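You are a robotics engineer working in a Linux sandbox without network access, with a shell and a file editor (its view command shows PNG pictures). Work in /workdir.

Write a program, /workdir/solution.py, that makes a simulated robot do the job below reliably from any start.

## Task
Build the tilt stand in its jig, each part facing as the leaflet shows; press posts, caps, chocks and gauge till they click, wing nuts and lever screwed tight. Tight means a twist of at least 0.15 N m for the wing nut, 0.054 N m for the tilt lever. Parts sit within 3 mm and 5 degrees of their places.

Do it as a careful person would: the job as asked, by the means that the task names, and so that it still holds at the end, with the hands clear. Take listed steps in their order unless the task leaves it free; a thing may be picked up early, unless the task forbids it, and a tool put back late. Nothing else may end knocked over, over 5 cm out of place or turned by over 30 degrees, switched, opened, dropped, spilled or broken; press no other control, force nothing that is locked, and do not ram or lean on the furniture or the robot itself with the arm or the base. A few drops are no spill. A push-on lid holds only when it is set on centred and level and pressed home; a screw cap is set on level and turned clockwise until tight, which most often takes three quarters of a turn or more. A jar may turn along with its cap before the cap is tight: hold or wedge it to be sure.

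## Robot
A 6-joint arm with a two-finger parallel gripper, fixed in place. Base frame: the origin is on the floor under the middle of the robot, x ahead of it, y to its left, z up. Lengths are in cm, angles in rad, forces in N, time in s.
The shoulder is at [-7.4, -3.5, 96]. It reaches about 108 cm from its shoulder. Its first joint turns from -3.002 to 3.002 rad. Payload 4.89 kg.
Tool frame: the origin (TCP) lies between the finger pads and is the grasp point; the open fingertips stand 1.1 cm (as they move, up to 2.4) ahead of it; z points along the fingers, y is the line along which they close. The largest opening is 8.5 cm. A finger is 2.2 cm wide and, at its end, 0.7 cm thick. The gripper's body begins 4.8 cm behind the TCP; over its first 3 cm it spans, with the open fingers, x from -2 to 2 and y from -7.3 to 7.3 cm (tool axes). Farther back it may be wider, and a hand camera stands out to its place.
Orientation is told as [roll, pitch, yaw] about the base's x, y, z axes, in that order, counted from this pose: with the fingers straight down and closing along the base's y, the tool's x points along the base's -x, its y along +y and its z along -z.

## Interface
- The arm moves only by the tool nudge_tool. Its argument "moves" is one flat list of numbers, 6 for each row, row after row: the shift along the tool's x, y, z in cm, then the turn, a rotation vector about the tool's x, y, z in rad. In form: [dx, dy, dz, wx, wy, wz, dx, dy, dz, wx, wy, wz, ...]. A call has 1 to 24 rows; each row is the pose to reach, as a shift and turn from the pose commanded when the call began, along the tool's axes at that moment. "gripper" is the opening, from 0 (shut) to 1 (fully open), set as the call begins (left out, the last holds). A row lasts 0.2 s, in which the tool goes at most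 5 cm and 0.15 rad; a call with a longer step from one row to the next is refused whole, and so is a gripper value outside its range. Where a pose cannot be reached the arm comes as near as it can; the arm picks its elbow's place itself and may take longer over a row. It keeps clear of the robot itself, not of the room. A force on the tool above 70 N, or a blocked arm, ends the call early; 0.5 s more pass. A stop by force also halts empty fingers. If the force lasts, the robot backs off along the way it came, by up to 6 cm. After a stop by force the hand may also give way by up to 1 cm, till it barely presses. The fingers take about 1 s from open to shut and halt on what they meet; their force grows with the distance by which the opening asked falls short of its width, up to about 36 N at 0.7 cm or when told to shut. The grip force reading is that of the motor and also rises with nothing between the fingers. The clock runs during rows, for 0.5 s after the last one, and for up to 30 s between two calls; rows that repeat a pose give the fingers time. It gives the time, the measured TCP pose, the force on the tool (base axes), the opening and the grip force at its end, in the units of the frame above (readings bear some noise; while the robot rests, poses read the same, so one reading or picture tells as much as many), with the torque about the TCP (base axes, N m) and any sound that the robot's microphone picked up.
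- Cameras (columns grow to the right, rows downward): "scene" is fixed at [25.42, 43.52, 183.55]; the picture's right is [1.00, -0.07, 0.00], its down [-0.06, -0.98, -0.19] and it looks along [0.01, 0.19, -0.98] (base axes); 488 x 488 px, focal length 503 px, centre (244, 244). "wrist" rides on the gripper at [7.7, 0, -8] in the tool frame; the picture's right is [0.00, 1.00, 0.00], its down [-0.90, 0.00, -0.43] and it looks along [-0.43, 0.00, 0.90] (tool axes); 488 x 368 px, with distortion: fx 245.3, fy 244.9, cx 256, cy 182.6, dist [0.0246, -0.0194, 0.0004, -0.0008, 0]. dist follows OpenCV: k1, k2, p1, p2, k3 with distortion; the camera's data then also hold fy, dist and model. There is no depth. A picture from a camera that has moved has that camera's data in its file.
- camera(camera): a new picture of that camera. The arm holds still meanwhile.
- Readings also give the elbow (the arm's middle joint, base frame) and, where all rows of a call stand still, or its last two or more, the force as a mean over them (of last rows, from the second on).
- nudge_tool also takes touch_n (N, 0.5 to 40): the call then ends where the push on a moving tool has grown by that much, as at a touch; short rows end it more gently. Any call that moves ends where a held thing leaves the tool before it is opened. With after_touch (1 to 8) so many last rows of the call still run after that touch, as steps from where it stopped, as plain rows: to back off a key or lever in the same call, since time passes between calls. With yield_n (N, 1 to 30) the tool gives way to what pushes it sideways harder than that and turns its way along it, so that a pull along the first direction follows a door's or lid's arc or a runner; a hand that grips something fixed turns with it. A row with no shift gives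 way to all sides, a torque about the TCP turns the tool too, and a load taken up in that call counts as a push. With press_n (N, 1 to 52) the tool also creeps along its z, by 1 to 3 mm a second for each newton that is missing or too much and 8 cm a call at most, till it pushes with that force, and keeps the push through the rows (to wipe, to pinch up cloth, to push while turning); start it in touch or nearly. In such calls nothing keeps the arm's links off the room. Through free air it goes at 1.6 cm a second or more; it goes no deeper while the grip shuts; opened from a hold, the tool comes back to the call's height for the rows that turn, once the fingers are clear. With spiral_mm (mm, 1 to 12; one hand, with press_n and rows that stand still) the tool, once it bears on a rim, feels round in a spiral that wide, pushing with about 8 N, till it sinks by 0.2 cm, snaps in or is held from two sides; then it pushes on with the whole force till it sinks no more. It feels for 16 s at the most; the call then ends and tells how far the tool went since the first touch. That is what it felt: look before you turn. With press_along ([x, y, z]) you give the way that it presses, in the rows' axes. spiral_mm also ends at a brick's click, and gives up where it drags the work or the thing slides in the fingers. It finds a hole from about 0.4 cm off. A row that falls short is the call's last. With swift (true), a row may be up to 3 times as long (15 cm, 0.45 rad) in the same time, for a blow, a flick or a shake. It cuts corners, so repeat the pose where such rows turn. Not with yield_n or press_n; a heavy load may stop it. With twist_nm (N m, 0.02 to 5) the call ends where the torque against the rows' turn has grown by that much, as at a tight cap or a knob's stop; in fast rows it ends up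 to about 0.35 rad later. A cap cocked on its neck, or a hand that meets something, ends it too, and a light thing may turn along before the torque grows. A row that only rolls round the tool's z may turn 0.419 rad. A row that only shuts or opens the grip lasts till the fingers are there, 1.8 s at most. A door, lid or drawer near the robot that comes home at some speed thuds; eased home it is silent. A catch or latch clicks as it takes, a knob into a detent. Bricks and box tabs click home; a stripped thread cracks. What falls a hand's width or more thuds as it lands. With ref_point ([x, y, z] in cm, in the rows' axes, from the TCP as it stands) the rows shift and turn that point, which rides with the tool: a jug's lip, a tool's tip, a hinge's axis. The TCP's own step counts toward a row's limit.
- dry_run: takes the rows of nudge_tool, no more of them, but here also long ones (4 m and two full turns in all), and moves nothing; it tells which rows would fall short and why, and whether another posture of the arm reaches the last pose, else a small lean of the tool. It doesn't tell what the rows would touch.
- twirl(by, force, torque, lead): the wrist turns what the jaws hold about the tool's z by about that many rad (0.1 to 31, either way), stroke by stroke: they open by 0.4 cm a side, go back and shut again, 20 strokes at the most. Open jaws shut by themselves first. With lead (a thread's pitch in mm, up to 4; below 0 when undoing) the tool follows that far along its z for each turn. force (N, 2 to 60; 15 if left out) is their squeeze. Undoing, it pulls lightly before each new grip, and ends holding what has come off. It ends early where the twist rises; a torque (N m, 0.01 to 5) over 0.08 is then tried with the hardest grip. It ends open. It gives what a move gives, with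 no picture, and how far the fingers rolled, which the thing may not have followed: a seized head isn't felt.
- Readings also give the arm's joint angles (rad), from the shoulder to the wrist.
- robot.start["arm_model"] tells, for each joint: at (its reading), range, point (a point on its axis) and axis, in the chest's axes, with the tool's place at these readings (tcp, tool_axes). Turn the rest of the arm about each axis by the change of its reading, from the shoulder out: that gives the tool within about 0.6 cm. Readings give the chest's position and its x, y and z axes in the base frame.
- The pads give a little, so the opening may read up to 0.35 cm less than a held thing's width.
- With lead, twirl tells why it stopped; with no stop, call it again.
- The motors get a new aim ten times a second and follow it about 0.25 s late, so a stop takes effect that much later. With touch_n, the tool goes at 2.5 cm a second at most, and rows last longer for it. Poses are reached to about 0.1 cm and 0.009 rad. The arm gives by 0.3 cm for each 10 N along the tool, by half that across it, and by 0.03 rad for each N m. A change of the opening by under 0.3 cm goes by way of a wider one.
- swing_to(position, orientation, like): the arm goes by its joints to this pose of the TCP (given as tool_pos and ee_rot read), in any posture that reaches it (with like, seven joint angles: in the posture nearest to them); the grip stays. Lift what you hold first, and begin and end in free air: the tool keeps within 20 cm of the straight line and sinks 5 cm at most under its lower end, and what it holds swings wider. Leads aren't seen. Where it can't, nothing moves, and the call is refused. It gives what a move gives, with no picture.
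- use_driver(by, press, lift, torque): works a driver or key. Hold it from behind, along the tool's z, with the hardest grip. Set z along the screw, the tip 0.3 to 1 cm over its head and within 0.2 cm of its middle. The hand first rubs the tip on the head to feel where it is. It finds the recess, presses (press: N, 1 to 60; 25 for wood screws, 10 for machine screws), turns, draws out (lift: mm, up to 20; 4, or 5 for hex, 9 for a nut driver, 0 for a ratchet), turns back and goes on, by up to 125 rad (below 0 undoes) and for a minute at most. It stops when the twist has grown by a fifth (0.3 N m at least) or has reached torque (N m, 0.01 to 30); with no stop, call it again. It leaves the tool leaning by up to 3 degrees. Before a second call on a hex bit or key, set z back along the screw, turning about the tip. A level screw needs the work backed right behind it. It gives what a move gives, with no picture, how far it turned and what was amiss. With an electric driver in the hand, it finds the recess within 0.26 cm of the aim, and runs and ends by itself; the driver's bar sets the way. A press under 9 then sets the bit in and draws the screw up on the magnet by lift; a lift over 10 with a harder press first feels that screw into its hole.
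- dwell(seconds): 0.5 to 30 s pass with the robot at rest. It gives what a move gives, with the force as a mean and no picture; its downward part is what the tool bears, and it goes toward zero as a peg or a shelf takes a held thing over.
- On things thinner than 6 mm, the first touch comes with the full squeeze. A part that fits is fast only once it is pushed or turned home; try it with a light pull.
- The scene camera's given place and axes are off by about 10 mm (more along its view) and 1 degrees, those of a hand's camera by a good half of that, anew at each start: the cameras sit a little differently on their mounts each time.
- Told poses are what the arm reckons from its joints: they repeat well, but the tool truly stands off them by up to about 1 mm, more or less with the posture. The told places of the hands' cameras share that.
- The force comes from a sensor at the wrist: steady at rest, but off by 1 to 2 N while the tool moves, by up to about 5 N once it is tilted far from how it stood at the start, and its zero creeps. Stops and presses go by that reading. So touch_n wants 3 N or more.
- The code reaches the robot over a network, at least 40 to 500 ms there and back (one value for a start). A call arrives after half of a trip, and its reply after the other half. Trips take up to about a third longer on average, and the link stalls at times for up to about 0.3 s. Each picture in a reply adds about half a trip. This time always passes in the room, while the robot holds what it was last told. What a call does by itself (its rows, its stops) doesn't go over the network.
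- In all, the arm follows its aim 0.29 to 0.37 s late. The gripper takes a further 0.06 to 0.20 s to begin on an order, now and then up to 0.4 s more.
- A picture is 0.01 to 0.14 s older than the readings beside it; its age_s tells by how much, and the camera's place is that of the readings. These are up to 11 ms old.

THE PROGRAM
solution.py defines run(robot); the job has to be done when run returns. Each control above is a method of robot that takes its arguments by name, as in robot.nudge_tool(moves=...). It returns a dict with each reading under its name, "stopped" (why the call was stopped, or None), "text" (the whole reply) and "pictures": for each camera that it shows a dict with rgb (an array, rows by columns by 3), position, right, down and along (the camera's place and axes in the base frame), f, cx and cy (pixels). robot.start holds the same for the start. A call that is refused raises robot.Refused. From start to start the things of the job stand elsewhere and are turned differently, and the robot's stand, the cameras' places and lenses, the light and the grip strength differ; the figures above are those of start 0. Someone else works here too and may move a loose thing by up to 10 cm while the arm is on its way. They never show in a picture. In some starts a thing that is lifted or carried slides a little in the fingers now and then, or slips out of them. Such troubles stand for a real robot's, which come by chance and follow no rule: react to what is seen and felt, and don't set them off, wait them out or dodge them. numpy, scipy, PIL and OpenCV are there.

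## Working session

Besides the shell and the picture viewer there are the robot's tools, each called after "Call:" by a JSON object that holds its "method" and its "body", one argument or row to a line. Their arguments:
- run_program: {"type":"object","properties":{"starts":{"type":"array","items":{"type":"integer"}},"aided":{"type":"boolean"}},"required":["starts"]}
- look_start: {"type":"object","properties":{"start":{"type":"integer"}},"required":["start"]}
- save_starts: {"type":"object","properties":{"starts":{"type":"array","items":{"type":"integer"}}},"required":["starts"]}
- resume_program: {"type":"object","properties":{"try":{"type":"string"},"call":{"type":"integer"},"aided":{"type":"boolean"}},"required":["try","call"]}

Start 0 reads:
clock: 0.0
tool_pos: [-20.83, 49.88, 103.53]
ee_rot: [0.0, -0.002, -0.002]
force: [0.0, 0.0, 0.0]
torque: [0.0, 0.0, 0.0]
opening: 8.52
gripper_force: 0.0
joint angles: [1.827, 0.169, 0.0, 1.663, 1.833, 1.574, 1.827]
elbow: [3.5, 6.82, 137.9]
chest position: [-0.01, 0.01, 96.01]
chest axes: [[1.0, 0.0, 0.0], [0.0, 1.0, 0.0], [0.0, 0.0, 1.0]]
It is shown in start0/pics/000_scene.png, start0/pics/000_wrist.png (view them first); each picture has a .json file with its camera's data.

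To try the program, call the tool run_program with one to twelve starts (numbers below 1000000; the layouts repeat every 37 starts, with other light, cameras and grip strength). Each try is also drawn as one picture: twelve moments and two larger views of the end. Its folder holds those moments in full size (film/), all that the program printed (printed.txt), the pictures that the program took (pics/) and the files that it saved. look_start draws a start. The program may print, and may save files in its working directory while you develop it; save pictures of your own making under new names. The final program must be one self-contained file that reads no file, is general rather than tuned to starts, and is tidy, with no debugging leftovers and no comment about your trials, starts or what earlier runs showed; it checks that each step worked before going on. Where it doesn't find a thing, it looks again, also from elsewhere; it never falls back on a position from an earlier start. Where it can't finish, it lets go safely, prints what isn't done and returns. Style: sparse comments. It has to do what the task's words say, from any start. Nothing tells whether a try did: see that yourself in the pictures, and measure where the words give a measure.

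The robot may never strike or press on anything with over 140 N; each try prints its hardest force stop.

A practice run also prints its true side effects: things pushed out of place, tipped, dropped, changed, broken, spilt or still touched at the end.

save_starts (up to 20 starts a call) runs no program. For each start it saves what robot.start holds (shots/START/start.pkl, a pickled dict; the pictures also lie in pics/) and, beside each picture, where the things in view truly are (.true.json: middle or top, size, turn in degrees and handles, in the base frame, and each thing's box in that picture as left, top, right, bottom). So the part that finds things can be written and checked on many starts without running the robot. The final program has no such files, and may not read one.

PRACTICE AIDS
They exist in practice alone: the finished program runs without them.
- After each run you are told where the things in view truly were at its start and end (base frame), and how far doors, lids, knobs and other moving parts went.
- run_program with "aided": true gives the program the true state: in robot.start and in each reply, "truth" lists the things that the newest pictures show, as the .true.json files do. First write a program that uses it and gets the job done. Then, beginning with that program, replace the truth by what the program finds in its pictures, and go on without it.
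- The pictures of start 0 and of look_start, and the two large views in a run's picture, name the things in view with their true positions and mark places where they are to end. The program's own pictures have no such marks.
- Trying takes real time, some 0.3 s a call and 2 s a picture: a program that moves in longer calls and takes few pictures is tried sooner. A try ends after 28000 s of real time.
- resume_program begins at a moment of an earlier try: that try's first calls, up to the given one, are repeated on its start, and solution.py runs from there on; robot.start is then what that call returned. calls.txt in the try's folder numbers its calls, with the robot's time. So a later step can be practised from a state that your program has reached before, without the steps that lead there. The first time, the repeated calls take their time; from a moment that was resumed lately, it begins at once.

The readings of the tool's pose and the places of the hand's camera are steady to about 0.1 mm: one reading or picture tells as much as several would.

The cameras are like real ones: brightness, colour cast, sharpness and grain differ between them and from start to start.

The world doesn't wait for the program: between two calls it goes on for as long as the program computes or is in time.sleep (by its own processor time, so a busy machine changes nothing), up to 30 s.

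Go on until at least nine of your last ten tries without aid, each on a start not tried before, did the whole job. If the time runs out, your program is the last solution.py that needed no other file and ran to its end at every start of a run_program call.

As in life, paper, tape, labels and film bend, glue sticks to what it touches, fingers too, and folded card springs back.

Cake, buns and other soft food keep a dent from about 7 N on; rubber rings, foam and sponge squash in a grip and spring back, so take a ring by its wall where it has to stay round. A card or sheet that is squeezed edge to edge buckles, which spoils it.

```bash
cd /workdir; ls -laR . | head -50; cat start0/pics/*.json; nproc; free -g; python3 -c "import sys, numpy, scipy, cv2, PIL; print(sys.version, numpy.__version__, scipy.__version__, cv2.__version__)"
```

```text
.:
total 16
drwxr-xr-x  4 agent agent 4096 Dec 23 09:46 .
drwxr-xr-x 22 root  root  4096 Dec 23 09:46 ..
drwxr-xr-x  2 agent agent 4096 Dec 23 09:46 pics
drwxr-xr-x  3 agent agent 4096 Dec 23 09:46 start0

./pics:
total 8
drwxr-xr-x 2 agent agent 4096 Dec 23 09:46 .
drwxr-xr-x 4 agent agent 4096 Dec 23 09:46 ..

./start0:
total 12
drwxr-xr-x 3 agent agent 4096 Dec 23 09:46 .
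drwxr-xr-x 4 agent agent 4096 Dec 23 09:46 ..
drwxr-xr-x 2 agent agent 4096 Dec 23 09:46 pics

./start0/pics:
total 616
drwxr-xr-x 2 agent agent   4096 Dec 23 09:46 .
drwxr-xr-x 3 agent agent   4096 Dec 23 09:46 ..
-rw-r--r-- 1 agent agent    196 Jan  1  1970 000_scene.json
-rw-r--r-- 1 agent agent 376617 Jan  1  1970 000_scene.png
-rw-r--r-- 1 agent agent    274 Jan  1  1970 000_wrist.json
-rw-r--r-- 1 agent agent 233959 Jan  1  1970 000_wrist.png
{"position": [25.42, 43.52, 183.55], "right": [0.9978, -0.0659, 0.0], "down": [-0.0647, -0.9791, -0.1929], "along": [0.0127, 0.1924, -0.9812], "f": 502.7, "cx": 244.0, "cy": 244.0, "age_s": 0.073}{"position": [-28.61, 49.83, 111.47], "right": [-0.0001, 1.0, 0.0012], "down": [0.9013, -0.0004, 0.4332], "along": [0.4332, 0.0011, -0.9013], "f": 245.3, "cx": 256.0, "cy": 182.6, "fy": 244.9, "dist": [0.0246, -0.0194, 0.0004, -0.0008, 0], "model": "radial", "age_s": 0.077}2
               total        used        free      shared  buff/cache   available
Mem:               3           0           3           0           0           3
Swap:              0           0           0
3.13.15 (main, Aug  5 2026, 12:25:43) [GCC 15.3.0] 2.3.5 1.16.1 4.12.0
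```

View /workdir/start0/pics/000_scene.png

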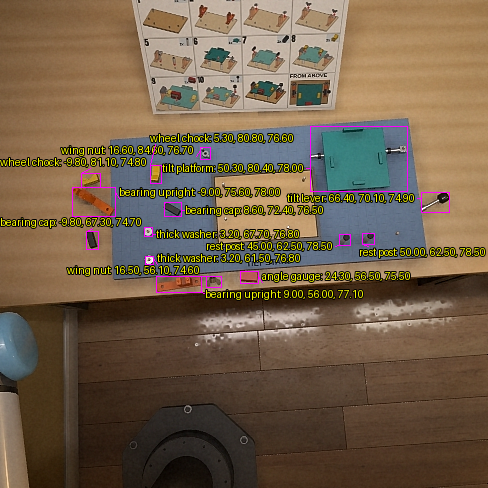

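View /workdir/start0/pics/000_wrist.png

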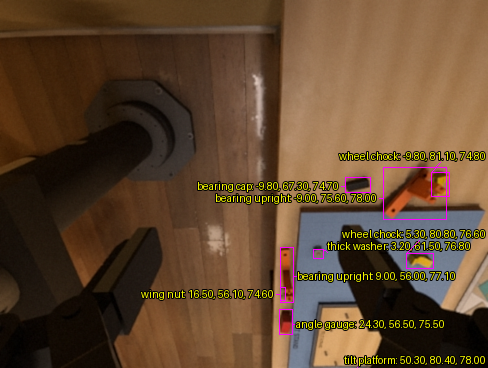

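Call:
{"method": "save_starts", "body": {
  "starts": [0,1,2,3,4,5,6,7,8,9,10,11,12,13,14,15,16,17,18,19]
}}

```text
shots/0: start.pkl, pics/000_scene.true.json, pics/000_wrist.true.json
shots/1: start.pkl, pics/000_scene.true.json, pics/000_wrist.true.json
shots/2: start.pkl, pics/000_scene.true.json, pics/000_wrist.true.json
shots/3: start.pkl, pics/000_scene.true.json, pics/000_wrist.true.json
shots/4: start.pkl, pics/000_scene.true.json, pics/000_wrist.true.json
shots/5: start.pkl, pics/000_scene.true.json, pics/000_wrist.true.json
shots/6: start.pkl, pics/000_scene.true.json, pics/000_wrist.true.json
shots/7: start.pkl, pics/000_scene.true.json, pics/000_wrist.true.json
shots/8: start.pkl, pics/000_scene.true.json, pics/000_wrist.true.json
shots/9: start.pkl, pics/000_scene.true.json, pics/000_wrist.true.json
shots/10: start.pkl, pics/000_scene.true.json, pics/000_wrist.true.json
shots/11: start.pkl, pics/000_scene.true.json, pics/000_wrist.true.json
shots/12: start.pkl, pics/000_scene.true.json, pics/000_wrist.true.json
shots/13: start.pkl, pics/000_scene.true.json, pics/000_wrist.true.json
shots/14: start.pkl, pics/000_scene.true.json, pics/000_wrist.true.json
shots/15: start.pkl, pics/000_scene.true.json, pics/000_wrist.true.json
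shots/16: start.pkl, pics/000_scene.true.json, pics/000_wrist.true.json
shots/17: start.pkl, pics/000_scene.true.json, pics/000_wrist.true.json
shots/18: start.pkl, pics/000_scene.true.json, pics/000_wrist.true.json
shots/19: start.pkl, pics/000_scene.true.json, pics/000_wrist.true.json
```

Call:
{"method": "look_start", "body": {
  "start": 1
}}

```text
clock: 0.0
tool_pos: [40.69, 21.84, 102.91]
ee_rot: [0.0, 0.0, 0.0]
force: [0.0, 0.0, 0.0]
torque: [0.0, 0.0, 0.0]
opening: 8.5
gripper_force: 0.0
joint angles: [0.23, -0.215, 0.0, 2.054, 1.84, 1.571, 0.23]
elbow: [-3.01, -1.4, 137.49]
chest position: [0.0, 0.01, 96.01]
chest axes: [[1.0, 0.0, 0.0], [0.0, 1.0, 0.0], [0.0, 0.0, 1.0]]
pictures: runs/002_start1/pics/000_scene.png, runs/002_start1/pics/000_wrist.png
```

```bash
cd /workdir; ls -R shots/0 runs; cat shots/0/pics/000_scene.true.json | python3 -m json.tool --compact; python3 -c "
import pickle
s=pickle.load(open('shots/0/start.pkl','rb'))
for k,v in s.items():
    if k!='pictures': print(k, ':', v)
for k,v in s['pictures'].items():
    print(k, {a:(b if a!='rgb' else b.shape) for a,b in v.items()})
"
```

```text
runs:
002_start1

runs/002_start1:
pics

runs/002_start1/pics:
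000_scene.json
000_scene.png
000_wrist.json
000_wrist.png

shots/0:
pics
start.pkl

shots/0/pics:
000_scene.json
000_scene.png
000_scene.true.json
000_wrist.json
000_wrist.png
000_wrist.true.json
{"time_s":0.0,"things":[{"name":"bearing upright","centre":[9.0,56.0,77.1],"size":[1.8,9.6,6.2],"yaw":94.0,"tilt":0,"foot_top_z":[74.0,80.2],"box":[156,276,201,292]},{"name":"thick washer","centre":[3.2,61.5,76.8],"size":[1.8,1.8,0.3],"yaw":0.0,"tilt":0,"foot_top_z":[76.7,77.0],"box":[145,256,153,264]},{"name":"bearing upright","centre":[-9.0,75.6,78.0],"size":[1.8,9.6,6.2],"yaw":-127.0,"tilt":13,"foot_top_z":[74.0,82.1],"box":[72,187,115,216]},{"name":"thick washer","centre":[3.2,67.7,76.8],"size":[1.8,1.8,0.3],"yaw":0.0,"tilt":0,"foot_top_z":[76.7,77.0],"box":[144,227,152,236]},{"name":"tilt platform","centre":[50.3,80.4,78.0],"size":[21.2,13.6,3.0],"yaw":0.0,"tilt":0,"foot_top_z":[76.5,79.5],"box":[310,126,407,191]},{"name":"wing nut","centre":[16.6,84.6,76.7],"size":[3.2,1.4,1.9],"yaw":-55.0,"tilt":0,"foot_top_z":[75.8,77.7],"box":[200,147,210,159]},{"name":"rest post","centre":[45.0,62.5,78.5],"size":[1.3,1.3,5.4],"yaw":0.0,"tilt":0,"foot_top_z":[75.8,81.2],"box":[339,234,350,245]},{"name":"wing nut","centre":[16.5,56.1,74.6],"size":[3.2,1.4,1.9],"yaw":4.0,"tilt":119,"foot_top_z":[73.6,75.7],"box":[206,276,221,287]},{"name":"rest post","centre":[50.0,62.5,78.5],"size":[1.3,1.3,5.4],"yaw":0.0,"tilt":0,"foot_top_z":[75.8,81.2],"box":[362,233,374,244]},{"name":"bearing cap","centre":[8.6,72.4,76.5],"size":[1.4,3.6,1.4],"yaw":-124.0,"tilt":0,"foot_top_z":[75.8,77.2],"box":[164,202,181,216]},{"name":"wheel chock","centre":[-9.8,81.1,74.8],"size":[1.6,3.5,1.7],"yaw":106.0,"tilt":90,"foot_top_z":[74.0,75.6],"box":[81,173,100,187]},{"name":"bearing cap","centre":[-9.8,67.3,74.7],"size":[1.4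,3.6,1.4],"yaw":-165.0,"tilt":0,"foot_top_z":[74.0,75.4],"box":[86,231,98,249]},{"name":"wheel chock","centre":[5.3,80.8,76.6],"size":[1.6,3.5,1.7],"yaw":-10.0,"tilt":0,"foot_top_z":[75.8,77.5],"box":[150,165,161,183]},{"name":"angle gauge","centre":[24.3,56.5,75.5],"size":[3.8,2.0,3.0],"yaw":172.0,"tilt":0,"foot_top_z":[74.0,77.0],"box":[240,271,258,283]},{"name":"tilt lever","centre":[66.4,70.1,74.9],"size":[2.3,2.3,6.8],"yaw":118.0,"tilt":85,"foot_top_z":[73.0,76.8],"box":[421,192,449,212]}]}
stopped : None
text : clock: 0.0
tool_pos: [-20.83, 49.88, 103.53]
ee_rot: [0.0, -0.002, -0.002]
force: [0.0, 0.0, 0.0]
torque: [0.0, 0.0, 0.0]
opening: 8.52
gripper_force: 0.0
joint angles: [1.827, 0.169, 0.0, 1.663, 1.833, 1.574, 1.827]
elbow: [3.5, 6.82, 137.9]
chest position: [-0.01, 0.01, 96.01]
chest axes: [[1.0, 0.0, 0.0], [0.0, 1.0, 0.0], [0.0, 0.0, 1.0]]
clock : 0.0
tool_pos : [-20.83, 49.88, 103.53]
ee_rot : [0.0, -0.002, -0.002]
force : [0.0, 0.0, 0.0]
torque : [0.0, 0.0, 0.0]
opening : 8.52
gripper_force : 0.0
joint angles : [1.827, 0.169, 0.0, 1.663, 1.833, 1.574, 1.827]
elbow : [3.5, 6.82, 137.9]
chest position : [-0.01, 0.01, 96.01]
chest axes : [[1.0, 0.0, 0.0], [0.0, 1.0, 0.0], [0.0, 0.0, 1.0]]
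arm_model : {'at': [1.82684, 0.16965, 0.0, 1.6633, 1.83312, 1.57341, 1.82823], 'range': [[-2.96706, 2.96706], [-1.65806, 1.95477], [0.0, 0.0], [0.03491, 2.86234], [-1.15192, 4.76475], [-2.96706, 2.96706], [-3.05433, 3.05433]], 'point': [[6.0, 0.0, 0.0], [-7.35, -3.49, 0.0], [-7.35, -3.49, 0.0], [3.51, 6.76, 41.89], [-6.08, 43.39, 31.73], [-18.37, 40.17, 31.73], [-20.87, 49.86, 21.73]], 'axis': [[0.0, 0.0, 1.0], [-0.9674, -0.2532, 0.0], [0.0, 0.0, 0.0], [-0.9674, -0.2532, 0.0], [0.9674, 0.2532, 0.0], [0.2532, -0.9674, -0.0002], [0.0026, 0.0009, -1.0]], 'slides': [False, False, False, False, False, False, False], 'tcp': [-20.84, 49.87, 7.53], 'tool_axes': [[-1.0, 0.0014, -0.0026], [0.0014, 1.0, 0.0009], [0.0026, 0.0009, -1.0]]}
scene {'position': array([ 25.42,  43.52, 183.55]), 'right': array([ 0.9978, -0.0659,  0.    ]), 'down': array([-0.0647, -0.9791, -0.1929]), 'along': array([ 0.0127,  0.1924, -0.9812]), 'f': 502.7, 'cx': 244.0, 'cy': 244.0, 'age_s': 0.073, 'rgb': (488, 488, 3)}
wrist {'position': array([-28.61,  49.83, 111.47]), 'right': array([-1.0e-04,  1.0e+00,  1.2e-03]), 'down': array([ 9.013e-01, -4.000e-04,  4.332e-01]), 'along': array([ 0.4332,  0.0011, -0.9013]), 'f': 245.3, 'cx': 256.0, 'cy': 182.6, 'fy': 244.9, 'dist': array([ 0.0246, -0.0194,  0.0004, -0.0008,  0.    ]), 'model': 'radial', 'age_s': 0.077, 'rgb': (368, 488, 3)}
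```

View /workdir/runs/002_start1/pics/000_scene.png

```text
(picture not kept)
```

View /workdir/runs/002_start1/pics/000_wrist.png

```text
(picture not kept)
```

```bash
cd /workdir; mkdir -p tmp; python3 -c "
import pickle, numpy as np, cv2
ims=[]
for i in range(20):
    s=pickle.load(open(f'shots/{i}/start.pkl','rb'))
    im=s['pictures']['scene']['rgb'].copy()
    cv2.putText(im,str(i),(5,480),0,1,(255,255,255),2)
    ims.append(im)
for k in range(2):
    a=np.vstack([np.hstack(ims[k*9+r*3:k*9+r*3+3]) for r in range(3)])
    cv2.imwrite(f'tmp/m{k}.png',a[...,::-1])
s=pickle.load(open(f'shots/0/start.pkl','rb'))
im=s['pictures']['scene']['rgb'][0:310,60:460]
cv2.imwrite('tmp/z.png',cv2.resize(im,None,fx=4,fy=4,interpolation=cv2.INTER_CUBIC)[...,::-1])
"
python3 -c "
import json
for i in range(20):
    t=json.load(open(f'shots/{i}/pics/000_scene.true.json'))
    print('---',i)
    for th in t['things']:
        print('  ',th['name'].ljust(16),th['centre'],th['size'],th['yaw'],th['tilt'],th['foot_top_z'],{k:v for k,v in th.items() if k not in ('name','centre','size','yaw','tilt','foot_top_z','box')} or '')
" | head -170
```

```text
--- 0
   bearing upright  [9.0, 56.0, 77.1] [1.8, 9.6, 6.2] 94.0 0 [74.0, 80.2] 
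   thick washer     [3.2, 61.5, 76.8] [1.8, 1.8, 0.3] 0.0 0 [76.7, 77.0] 
   bearing upright  [-9.0, 75.6, 78.0] [1.8, 9.6, 6.2] -127.0 13 [74.0, 82.1] 
   thick washer     [3.2, 67.7, 76.8] [1.8, 1.8, 0.3] 0.0 0 [76.7, 77.0] 
   tilt platform    [50.3, 80.4, 78.0] [21.2, 13.6, 3.0] 0.0 0 [76.5, 79.5] 
   wing nut         [16.6, 84.6, 76.7] [3.2, 1.4, 1.9] -55.0 0 [75.8, 77.7] 
   rest post        [45.0, 62.5, 78.5] [1.3, 1.3, 5.4] 0.0 0 [75.8, 81.2] 
   wing nut         [16.5, 56.1, 74.6] [3.2, 1.4, 1.9] 4.0 119 [73.6, 75.7] 
   rest post        [50.0, 62.5, 78.5] [1.3, 1.3, 5.4] 0.0 0 [75.8, 81.2] 
   bearing cap      [8.6, 72.4, 76.5] [1.4, 3.6, 1.4] -124.0 0 [75.8, 77.2] 
   wheel chock      [-9.8, 81.1, 74.8] [1.6, 3.5, 1.7] 106.0 90 [74.0, 75.6] 
   bearing cap      [-9.8, 67.3, 74.7] [1.4, 3.6, 1.4] -165.0 0 [74.0, 75.4] 
   wheel chock      [5.3, 80.8, 76.6] [1.6, 3.5, 1.7] -10.0 0 [75.8, 77.5] 
   angle gauge      [24.3, 56.5, 75.5] [3.8, 2.0, 3.0] 172.0 0 [74.0, 77.0] 
   tilt lever       [66.4, 70.1, 74.9] [2.3, 2.3, 6.8] 118.0 85 [73.0, 76.8] 
--- 1
   bearing upright  [64.8, 40.5, 78.9] [1.8, 9.6, 6.2] 26.0 0 [75.8, 82.0] 
   thick washer     [52.8, 41.2, 76.8] [1.8, 1.8, 0.3] -45.0 0 [76.7, 77.0] 
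   bearing upright  [50.0, 54.8, 78.1] [1.8, 9.6, 6.2] -94.0 15 [74.0, 82.2] 
   thick washer     [57.2, 45.6, 76.8] [1.8, 1.8, 0.3] -45.0 0 [76.7, 77.0] 
   tilt platform    [99.5, 21.3, 78.0] [21.2, 13.6, 3.0] -45.0 0 [76.5, 79.5] 
   wing nut         [60.5, 48.2, 76.7] [3.2, 1.4, 1.9] 171.0 0 [75.8, 77.7] 
   rest post        [83.1, 12.4, 78.5] [1.3, 1.3, 5.4] -45.0 0 [75.8, 81.2] 
   wing nut         [53.8, 60.6, 74.9] [3.2, 1.4, 1.9] -92.0 0 [74.0, 75.9] 
   rest post        [86.6, 8.8, 78.5] [1.3, 1.3, 5.4] -45.0 0 [75.8, 81.2] 
   bearing cap      [42.3, 47.7, 74.7] [1.4, 3.6, 1.4] -82.0 0 [74.0, 75.4] 
   wheel chock      [70.9, 43.6, 76.6] [1.6, 3.5, 1.7] 140.0 0 [75.8, 77.5] 
   bearing cap      [72.0, 56.3, 76.5] [1.4, 3.6, 1.4] 142.0 0 [75.8, 77.2] 
   wheel chock      [88.5, 36.5, 76.6] [1.6, 3.5, 1.7] 9.0 0 [75.8, 77.5] 
   angle gauge      [68.8, 48.2, 77.3] [3.8, 2.0, 3.0] 7.0 0 [75.8, 78.8] 
   tilt lever       [87.7, 14.1, 79.2] [2.3, 2.3, 6.8] 91.0 0 [75.8, 82.6] 
--- 2
   bearing upright  [54.5, 21.4, 78.9] [1.8, 9.6, 6.2] 93.0 0 [75.8, 82.0] 
   thick washer     [45.8, 34.2, 76.8] [1.8, 1.8, 0.3] -45.0 0 [76.7, 77.0] 
   bearing upright  [40.4, 30.3, 77.1] [1.8, 9.6, 6.2] 46.0 0 [74.0, 80.2] 
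   thick washer     [50.1, 38.5, 76.8] [1.8, 1.8, 0.3] -45.0 0 [76.7, 77.0] 
   tilt platform    [92.4, 14.2, 78.0] [21.2, 13.6, 3.0] -45.0 0 [76.5, 79.5] 
   wing nut         [58.6, 54.2, 76.7] [3.2, 1.4, 1.9] 68.0 0 [75.8, 77.7] 
   rest post        [76.0, 5.3, 78.5] [1.3, 1.3, 5.4] -45.0 0 [75.8, 81.2] 
   wing nut         [51.5, 30.5, 76.7] [3.2, 1.4, 1.9] 18.0 0 [75.8, 77.7] 
   rest post        [79.5, 1.8, 78.5] [1.3, 1.3, 5.4] -45.0 0 [75.8, 81.2] 
   bearing cap      [49.8, 49.1, 76.5] [1.4, 3.6, 1.4] 107.0 0 [75.8, 77.2] 
   wheel chock      [53.7, 55.9, 75.8] [1.6, 3.5, 1.7] 13.0 35 [74.0, 77.6] 
   bearing cap      [63.3, 53.7, 76.5] [1.4, 3.6, 1.4] 140.0 0 [75.8, 77.2] 
   wheel chock      [40.5, 43.3, 74.8] [1.6, 3.5, 1.7] 173.0 0 [74.0, 75.7] 
   angle gauge      [42.5, 49.0, 75.5] [3.8, 2.0, 3.0] 7.0 0 [74.0, 77.0] 
   tilt lever       [92.1, -2.7, 79.2] [2.3, 2.3, 6.8] -27.0 0 [75.8, 82.6] 
   stand base       [71.1, 23.0, 77.3] [21.4, 15.0, 3.0] -45.0 0 [75.8, 78.8] 
--- 3
   bearing upright  [56.6, 30.5, 78.9] [1.8, 9.6, 6.2] -45.0 0 [75.8, 82.0] 
   thick washer     [45.8, 34.2, 76.8] [1.8, 1.8, 0.3] -45.0 0 [76.7, 77.0] 
   bearing upright  [47.8, 29.6, 78.9] [1.8, 9.6, 6.2] 156.0 0 [75.8, 82.0] 
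   thick washer     [50.1, 38.5, 76.8] [1.8, 1.8, 0.3] -45.0 0 [76.7, 77.0] 
   tilt platform    [92.4, 14.2, 78.0] [21.2, 13.6, 3.0] -45.0 0 [76.5, 79.5] 
   wing nut         [69.2, 40.3, 76.7] [3.2, 1.4, 1.9] -30.0 0 [75.8, 77.7] 
   rest post        [76.0, 5.3, 78.5] [1.3, 1.3, 5.4] -45.0 0 [75.8, 81.2] 
   wing nut         [35.9, 35.5, 74.9] [3.2, 1.4, 1.9] -169.0 0 [74.0, 75.9] 
   rest post        [79.5, 1.8, 78.5] [1.3, 1.3, 5.4] -45.0 0 [75.8, 81.2] 
   bearing cap      [61.7, 42.2, 76.5] [1.4, 3.6, 1.4] -64.0 0 [75.8, 77.2] 
   wheel chock      [84.4, 29.8, 76.6] [1.6, 3.5, 1.7] 139.0 0 [75.8, 77.5] 
   bearing cap      [59.8, 15.3, 76.5] [1.4, 3.6, 1.4] -67.0 0 [75.8, 77.2] 
   wheel chock      [36.5, 42.4, 74.8] [1.6, 3.5, 1.7] -102.0 0 [74.0, 75.7] 
   angle gauge      [56.9, 56.8, 77.3] [3.8, 2.0, 3.0] 27.0 0 [75.8, 78.8] 
   tilt lever       [81.5, 7.9, 79.2] [2.3, 2.3, 6.8] 130.0 0 [75.8, 82.6] 
--- 4
   bearing upright  [48.1, 41.2, 78.9] [1.8, 9.6, 6.2] -80.0 0 [75.8, 82.0] 
   thick washer     [38.7, 41.2, 76.8] [1.8, 1.8, 0.3] -45.0 0 [76.7, 77.0] 
   bearing upright  [47.8, 58.2, 78.9] [1.8, 9.6, 6.2] -71.0 0 [75.8, 82.0] 
   thick washer     [43.1, 45.6, 76.8] [1.8, 1.8, 0.3] -45.0 0 [76.7, 77.0] 
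   tilt platform    [85.3, 21.3, 78.0] [21.2, 13.6, 3.0] -45.0 0 [76.5, 79.5] 
   wing nut         [43.9, 63.7, 74.9] [3.2, 1.4, 1.9] -111.0 0 [74.0, 75.9] 
   rest post        [68.9, 12.4, 78.5] [1.3, 1.3, 5.4] -45.0 0 [75.8, 81.2] 
   wing nut         [36.0, 36.4, 74.7] [3.2, 1.4, 1.9] 118.0 90 [73.5, 75.8] 
   rest post        [72.5, 8.8, 78.5] [1.3, 1.3, 5.4] -45.0 0 [75.8, 81.2] 
   bearing cap      [39.2, 48.1, 76.5] [1.4, 3.6, 1.4] -136.0 0 [75.8, 77.2] 
   wheel chock      [64.5, 44.8, 76.6] [1.6, 3.5, 1.7] 135.0 0 [75.8, 77.5] 
   bearing cap      [71.0, 41.7, 76.5] [1.4, 3.6, 1.4] 139.0 0 [75.8, 77.2] 
   wheel chock      [45.7, 26.7, 74.8] [1.6, 3.5, 1.7] -152.0 0 [74.0, 75.7] 
   angle gauge      [32.5, 44.3, 77.3] [3.8, 2.0, 3.0] -16.0 0 [75.8, 78.8] 
   tilt lever       [60.3, 13.1, 77.4] [2.3, 2.3, 6.8] 133.0 0 [74.0, 80.8] 
   stand base       [64.0, 30.1, 77.3] [21.4, 15.0, 3.0] -45.0 0 [75.8, 78.8] 
--- 5
   bearing upright  [45.4, 57.8, 77.1] [1.8, 9.6, 6.2] -14.0 0 [74.0, 80.2] 
   thick washer     [45.8, 41.2, 76.8] [1.8, 1.8, 0.3] -45.0 0 [76.7, 77.0] 
   bearing upright  [52.6, 31.6, 78.9] [1.8, 9.6, 6.2] -115.0 0 [75.8, 82.0] 
   thick washer     [50.1, 45.6, 76.8] [1.8, 1.8, 0.3] -45.0 0 [76.7, 77.0] 
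   tilt platform    [92.4, 21.3, 78.0] [21.2, 13.6, 3.0] -45.0 0 [76.5, 79.5] 
   wing nut         [56.0, 64.1, 74.9] [3.2, 1.4, 1.9] 53.0 0 [74.0, 75.9] 
   rest post        [76.0, 12.4, 78.5] [1.3, 1.3, 5.4] -45.0 0 [75.8, 81.2] 
   wing nut         [76.3, 40.7, 76.7] [3.2, 1.4, 1.9] -171.0 0 [75.8, 77.7] 
   rest post        [79.5, 8.8, 78.5] [1.3, 1.3, 5.4] -45.0 0 [75.8, 81.2] 
   bearing cap      [43.0, 45.1, 76.5] [1.4, 3.6, 1.4] -170.0 0 [75.8, 77.2] 
   wheel chock      [64.7, 61.0, 76.6] [1.6, 3.5, 1.7] -164.0 0 [75.8, 77.5] 
   bearing cap      [67.3, 64.5, 74.7] [1.4, 3.6, 1.4] -152.0 0 [74.0, 75.4] 
   wheel chock      [52.8, 40.7, 76.6] [1.6, 3.5, 1.7] -86.0 0 [75.8, 77.5] 
   angle gauge      [69.7, 55.6, 77.3] [3.8, 2.0, 3.0] -40.0 0 [75.8, 78.8] 
   tilt lever       [82.3, 14.7, 79.2] [2.3, 2.3, 6.8] -135.0 0 [75.8, 82.6] 
   stand base       [71.1, 30.1, 77.3] [21.4, 15.0, 3.0] -45.0 0 [75.8, 78.8] 
--- 6
   bearing upright  [68.0, 47.9, 78.9] [1.8, 9.6, 6.2] 132.0 0 [75.8, 82.0] 
   thick washer     [45.8, 41.2, 76.8] [1.8, 1.8, 0.3] -45.0 0 [76.7, 77.0] 
   bearing upright  [56.9, 42.4, 78.9] [1.8, 9.6, 6.2] -25.0 0 [75.8, 82.0] 
   thick washer     [50.1, 45.6, 76.8] [1.8, 1.8, 0.3] -45.0 0 [76.7, 77.0] 
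   tilt platform    [92.4, 21.3, 78.0] [21.2, 13.6, 3.0] -45.0 0 [76.5, 79.5] 
   wing nut         [44.9, 54.2, 74.7] [3.2, 1.4, 1.9] -157.0 90 [73.5, 75.8] 
   rest post        [76.0, 12.4, 78.5] [1.3, 1.3, 5.4] -45.0 0 [75.8, 81.2] 
   wing nut         [42.6, 36.6, 74.9] [3.2, 1.4, 1.9] -92.0 0 [74.0, 75.9] 
   rest post        [79.5, 8.8, 78.5] [1.3, 1.3, 5.4] -45.0 0 [75.8, 81.2] 
   bearing cap      [52.0, 64.1, 74.7] [1.4, 3.6, 1.4] 119.0 0 [74.0, 75.4] 
   wheel chock      [51.1, 57.2, 76.6] [1.6, 3.5, 1.7] -76.0 0 [75.8, 77.5] 
   bearing cap      [39.5, 44.0, 76.5] [1.4, 3.6, 1.4] -38.0 0 [75.8, 77.2] 
   wheel chock      [85.6, 38.0, 76.6] [1.6, 3.5, 1.7] 127.0 0 [75.8, 77.5] 
   angle gauge      [36.8, 51.8, 75.5] [3.8, 2.0, 3.0] 83.0 0 [74.0, 77.0] 
   tilt lever       [71.6, 6.9, 77.4] [2.3, 2.3, 6.8] 111.0 0 [74.0, 80.8] 
--- 7
   bearing upright  [44.8, 50.1, 78.9] [1.8, 9.6, 6.2] -106.0 0 [75.8, 82.0] 
   thick washer     [42.2, 37.7, 76.8] [1.8, 1.8, 0.3] -45.0 0 [76.7, 77.0] 
   bearing upright  [48.6, 32.5, 78.9] [1.8, 9.6, 6.2] 64.0 0 [75.8, 82.0] 
   thick washer     [46.6, 42.1, 76.8] [1.8, 1.8, 0.3] -45.0 0 [76.7, 77.0] 
   tilt platform    [88.9, 17.7, 78.0] [21.2, 13.6, 3.0] -45.0 0 [76.5, 79.5] 
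   wing nut         [53.5, 37.3, 76.7] [3.2, 1.4, 1.9] 146.0 0 [75.8, 77.7] 
   rest post        [72.5, 8.8, 78.5] [1.3, 1.3, 5.4] -45.0 0 [75.8, 81.2] 
   wing nut         [74.3, 34.6, 76.7] [3.2, 1.4, 1.9] 91.0 0 [75.8, 77.7] 
   rest post        [76.0, 5.3, 78.5] [1.3, 1.3, 5.4] -45.0 0 [75.8, 81.2] 
   bearing cap      [39.1, 31.3, 74.7] [1.4, 3.6, 1.4] 38.0 180 [74.0, 75.4] 
   wheel chock      [46.5, 58.3, 74.8] [1.6, 3.5, 1.7] 21.0 0 [74.0, 75.7] 
   bearing cap      [35.6, 50.4, 74.7] [1.4, 3.6, 1.4] 149.0 0 [74.0, 75.4] 
   wheel chock      [80.4, 32.7, 76.6] [1.6, 3.5, 1.7] -7.0 0 [75.8, 77.5] 
   angle gauge      [55.1, 59.6, 77.3] [3.8, 2.0, 3.0] 82.0 0 [75.8, 78.8] 
   tilt lever       [58.8, 15.1, 77.4] [2.3, 2.3, 6.8] -2.0 0 [74.0, 80.8] 
   stand base       [67.5, 26.5, 77.3] [21.4, 15.0, 3.0] -45.0 0 [75.8, 78.8] 
--- 8
   bearing upright  [36.5, 43.6, 77.1] [1.8, 9.6, 6.2] 82.0 0 [74.0, 80.2] 
   thick washer     [45.8, 34.2, 76.8] [1.8, 1.8, 0.3] -45.0 0 [76.7, 77.0] 
   bearing upright  [57.5, 43.9, 78.9] [1.8, 9.6, 6.2] -34.0 0 [75.8, 82.0] 
   thick washer     [50.1, 38.5, 76.8] [1.8, 1.8, 0.3] -45.0 0 [76.7, 77.0] 
   tilt platform    [92.4, 14.2, 78.0] [21.2, 13.6, 3.0] -45.0 0 [76.5, 79.5] 
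   wing nut         [51.5, 46.7, 76.7] [3.2, 1.4, 1.9] 160.0 0 [75.8, 77.7] 
   rest post        [76.0, 5.3, 78.5] [1.3, 1.3, 5.4] -45.0 0 [75.8, 81.2] 
   wing nut         [49.7, 51.1, 74.9] [3.2, 1.4, 1.9] -117.0 0 [74.0, 75.9] 
   rest post        [79.5, 1.8, 78.5] [1.3, 1.3, 5.4] -45.0 0 [75.8, 81.2] 
   bearing cap      [65.8, 54.1, 76.5] [1.4, 3.6, 1.4] -56.0 0 [75.8, 77.2] 
   wheel chock      [45.7, 25.6, 74.8] [1.6, 3.5, 1.7] -133.0 90 [74.0, 75.6] 
   bearing cap      [61.7, 16.5, 76.5] [1.4, 3.6, 1.4] 27.0 0 [75.8, 77.2] 
   wheel chock      [58.9, 54.4, 76.6] [1.6, 3.5, 1.7] 179.0 0 [75.8, 77.5] 
   angle gauge      [77.2, 39.9, 77.3] [3.8, 2.0, 3.0] 156.0 0 [75.8, 78.8] 
   tilt lever       [93.3, -4.2, 77.4] [2.3, 2.3, 6.8] 59.0 0 [74.0, 80.8] 
   stand base       [71.1, 23.0, 77.3] [21.4, 15.0, 3.0] -45.0 0 [75.8, 78.8] 
--- 9
   bearing upright  [66.6, 20.2, 77.1] [1.8, 9.6, 6.2] -126.0 0 [74.0, 80.2] 
   thick washer     [49.3, 44.8, 76.8] [1.8, 1.8, 0.3] -45.0 0 [76.7, 77.0] 
   bearing upright  [56.3, 33.1, 78.9] [1.8, 9.6, 6.2] -156.0 0 [75.8, 82.0] 
   thick washer     [53.7, 49.1, 76.8] [1.8, 1.8, 0.3] -45.0 0 [76.7, 77.0] 
   tilt platform    [96.0, 24.8, 78.0] [21.2, 13.6, 3.0] -45.0 0 [76.5, 79.5] 
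   wing nut         [53.0, 40.7, 76.7] [3.2, 1.4, 1.9] -46.0 0 [75.8, 77.7] 
   rest post        [79.5, 15.9, 78.5] [1.3, 1.3, 5.4] -45.0 0 [75.8, 81.2] 
   wing nut         [44.8, 46.5, 76.7] [3.2, 1.4, 1.9] 18.0 0 [75.8, 77.7] 
   rest post        [83.1, 12.4, 78.5] [1.3, 1.3, 5.4] -45.0 0 [75.8, 81.2] 
   bearing cap      [48.4, 53.5, 76.5] [1.4, 3.6, 1.4] 50.0 0 [75.8, 77.2] 
   wheel chock      [71.9, 66.6, 74.8] [1.6, 3.5, 1.7] 41.0 90 [74.0, 75.6] 
   bearing cap      [65.5, 64.7, 76.5] [1.4, 3.6, 1.4] -138.0 0 [75.8, 77.2] 
   wheel chock      [78.9, 46.2, 76.6] [1.6, 3.5, 1.7] 158.0 0 [75.8, 77.5] 
   angle gauge      [63.2, 43.3, 77.3] [3.8, 2.0, 3.0] -168.0 0 [75.8, 78.8] 
   tilt lever       [95.5, 4.9, 77.4] [2.3, 2.3, 6.8] -68.0 0 [74.0, 80.8] 
--- 10
   bearing upright  [47.5, 42.4, 78.9] [1.8, 9.6, 6.2] 17.0 0 [75.8, 82.0] 
   thick washer     [42.2, 51.8, 76.8] [1.8, 1.8, 0.3] -45.0 0 [76.7, 77.0] 
   bearing upright  [52.1, 52.8, 78.9] [1.8, 9.6, 6.2] 138.0 0 [75.8, 82.0] 
   thick washer     [46.6, 56.2, 76.8] [1.8, 1.8, 0.3] -45.0 0 [76.7, 77.0] Exception ignored on flushing sys.stdout:
BrokenPipeError: [Errno 32] Broken pipe
```

View /workdir/tmp/m0.png

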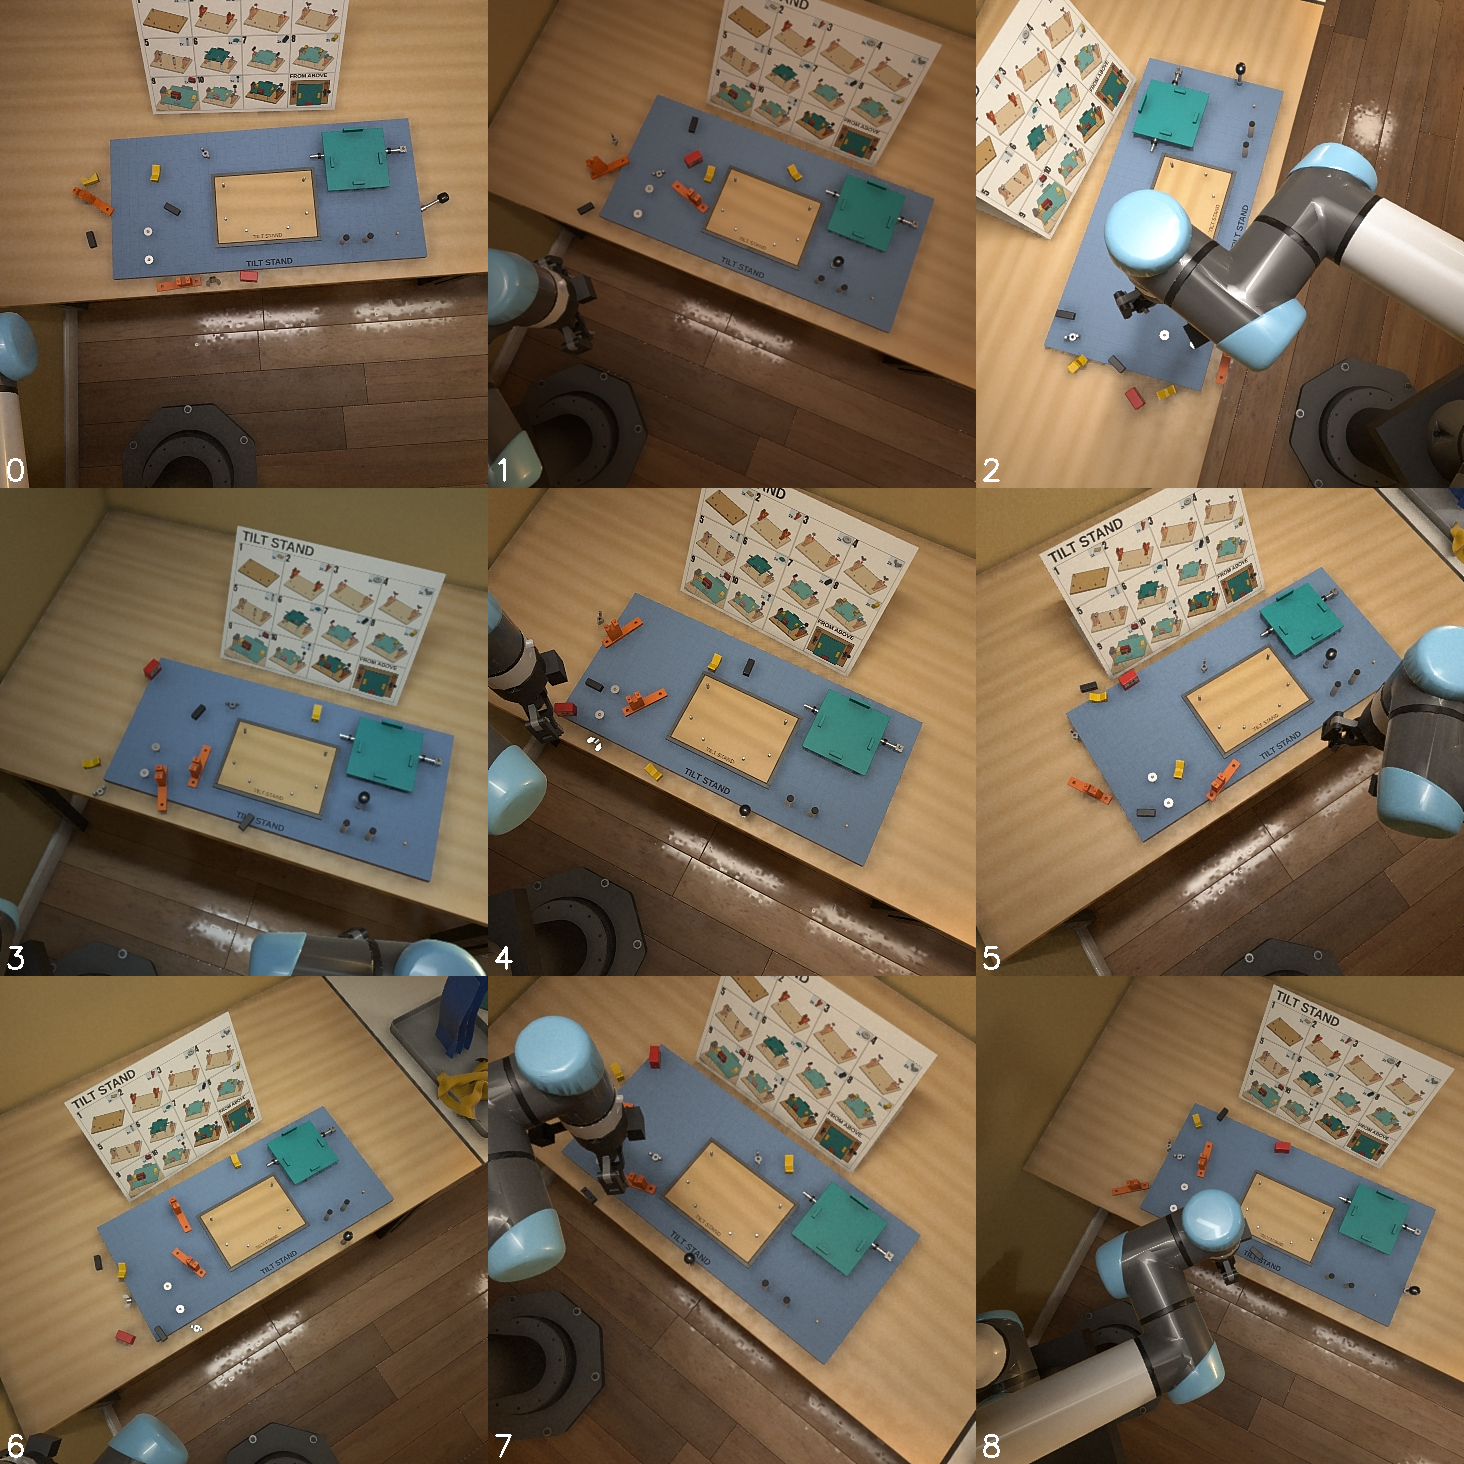

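View /workdir/tmp/z.png

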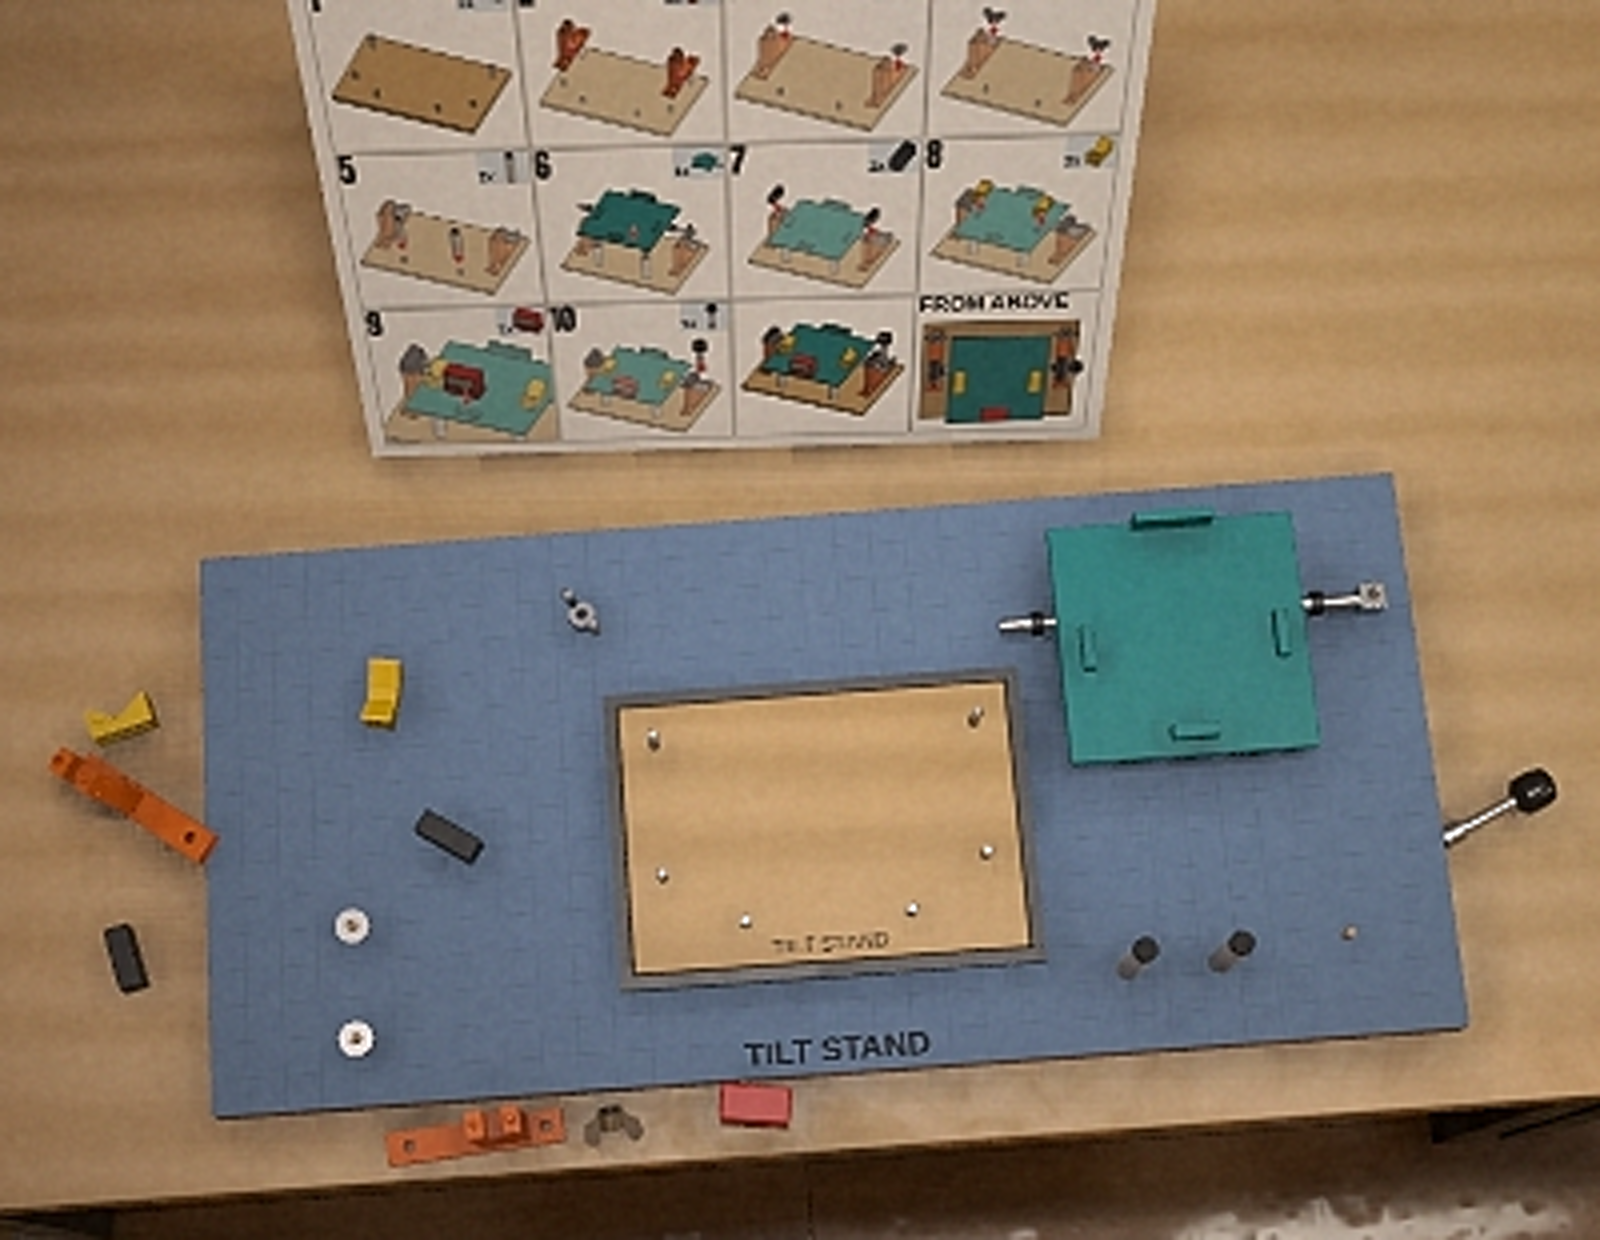

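Call:
{"method": "save_starts", "body": {
  "starts": [20,21,22,23,24,25,26,27,28,29,30,31,32,33,34,35,36,37,38,39]
}}

```text
shots/20: start.pkl, pics/000_scene.true.json, pics/000_wrist.true.json
shots/21: start.pkl, pics/000_scene.true.json, pics/000_wrist.true.json
shots/22: start.pkl, pics/000_scene.true.json, pics/000_wrist.true.json
shots/23: start.pkl, pics/000_scene.true.json, pics/000_wrist.true.json
shots/24: start.pkl, pics/000_scene.true.json, pics/000_wrist.true.json
shots/25: start.pkl, pics/000_scene.true.json, pics/000_wrist.true.json
shots/26: start.pkl, pics/000_scene.true.json, pics/000_wrist.true.json
shots/27: start.pkl, pics/000_scene.true.json, pics/000_wrist.true.json
shots/28: start.pkl, pics/000_scene.true.json, pics/000_wrist.true.json
shots/29: start.pkl, pics/000_scene.true.json, pics/000_wrist.true.json
shots/30: start.pkl, pics/000_scene.true.json, pics/000_wrist.true.json
shots/31: start.pkl, pics/000_scene.true.json, pics/000_wrist.true.json
shots/32: start.pkl, pics/000_scene.true.json, pics/000_wrist.true.json
shots/33: start.pkl, pics/000_scene.true.json, pics/000_wrist.true.json
shots/34: start.pkl, pics/000_scene.true.json, pics/000_wrist.true.json
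shots/35: start.pkl, pics/000_scene.true.json, pics/000_wrist.true.json
shots/36: start.pkl, pics/000_scene.true.json, pics/000_wrist.true.json
shots/37: start.pkl, pics/000_scene.true.json, pics/000_wrist.true.json
shots/38: start.pkl, pics/000_scene.true.json, pics/000_wrist.true.json
shots/39: start.pkl, pics/000_scene.true.json, pics/000_wrist.true.json
```

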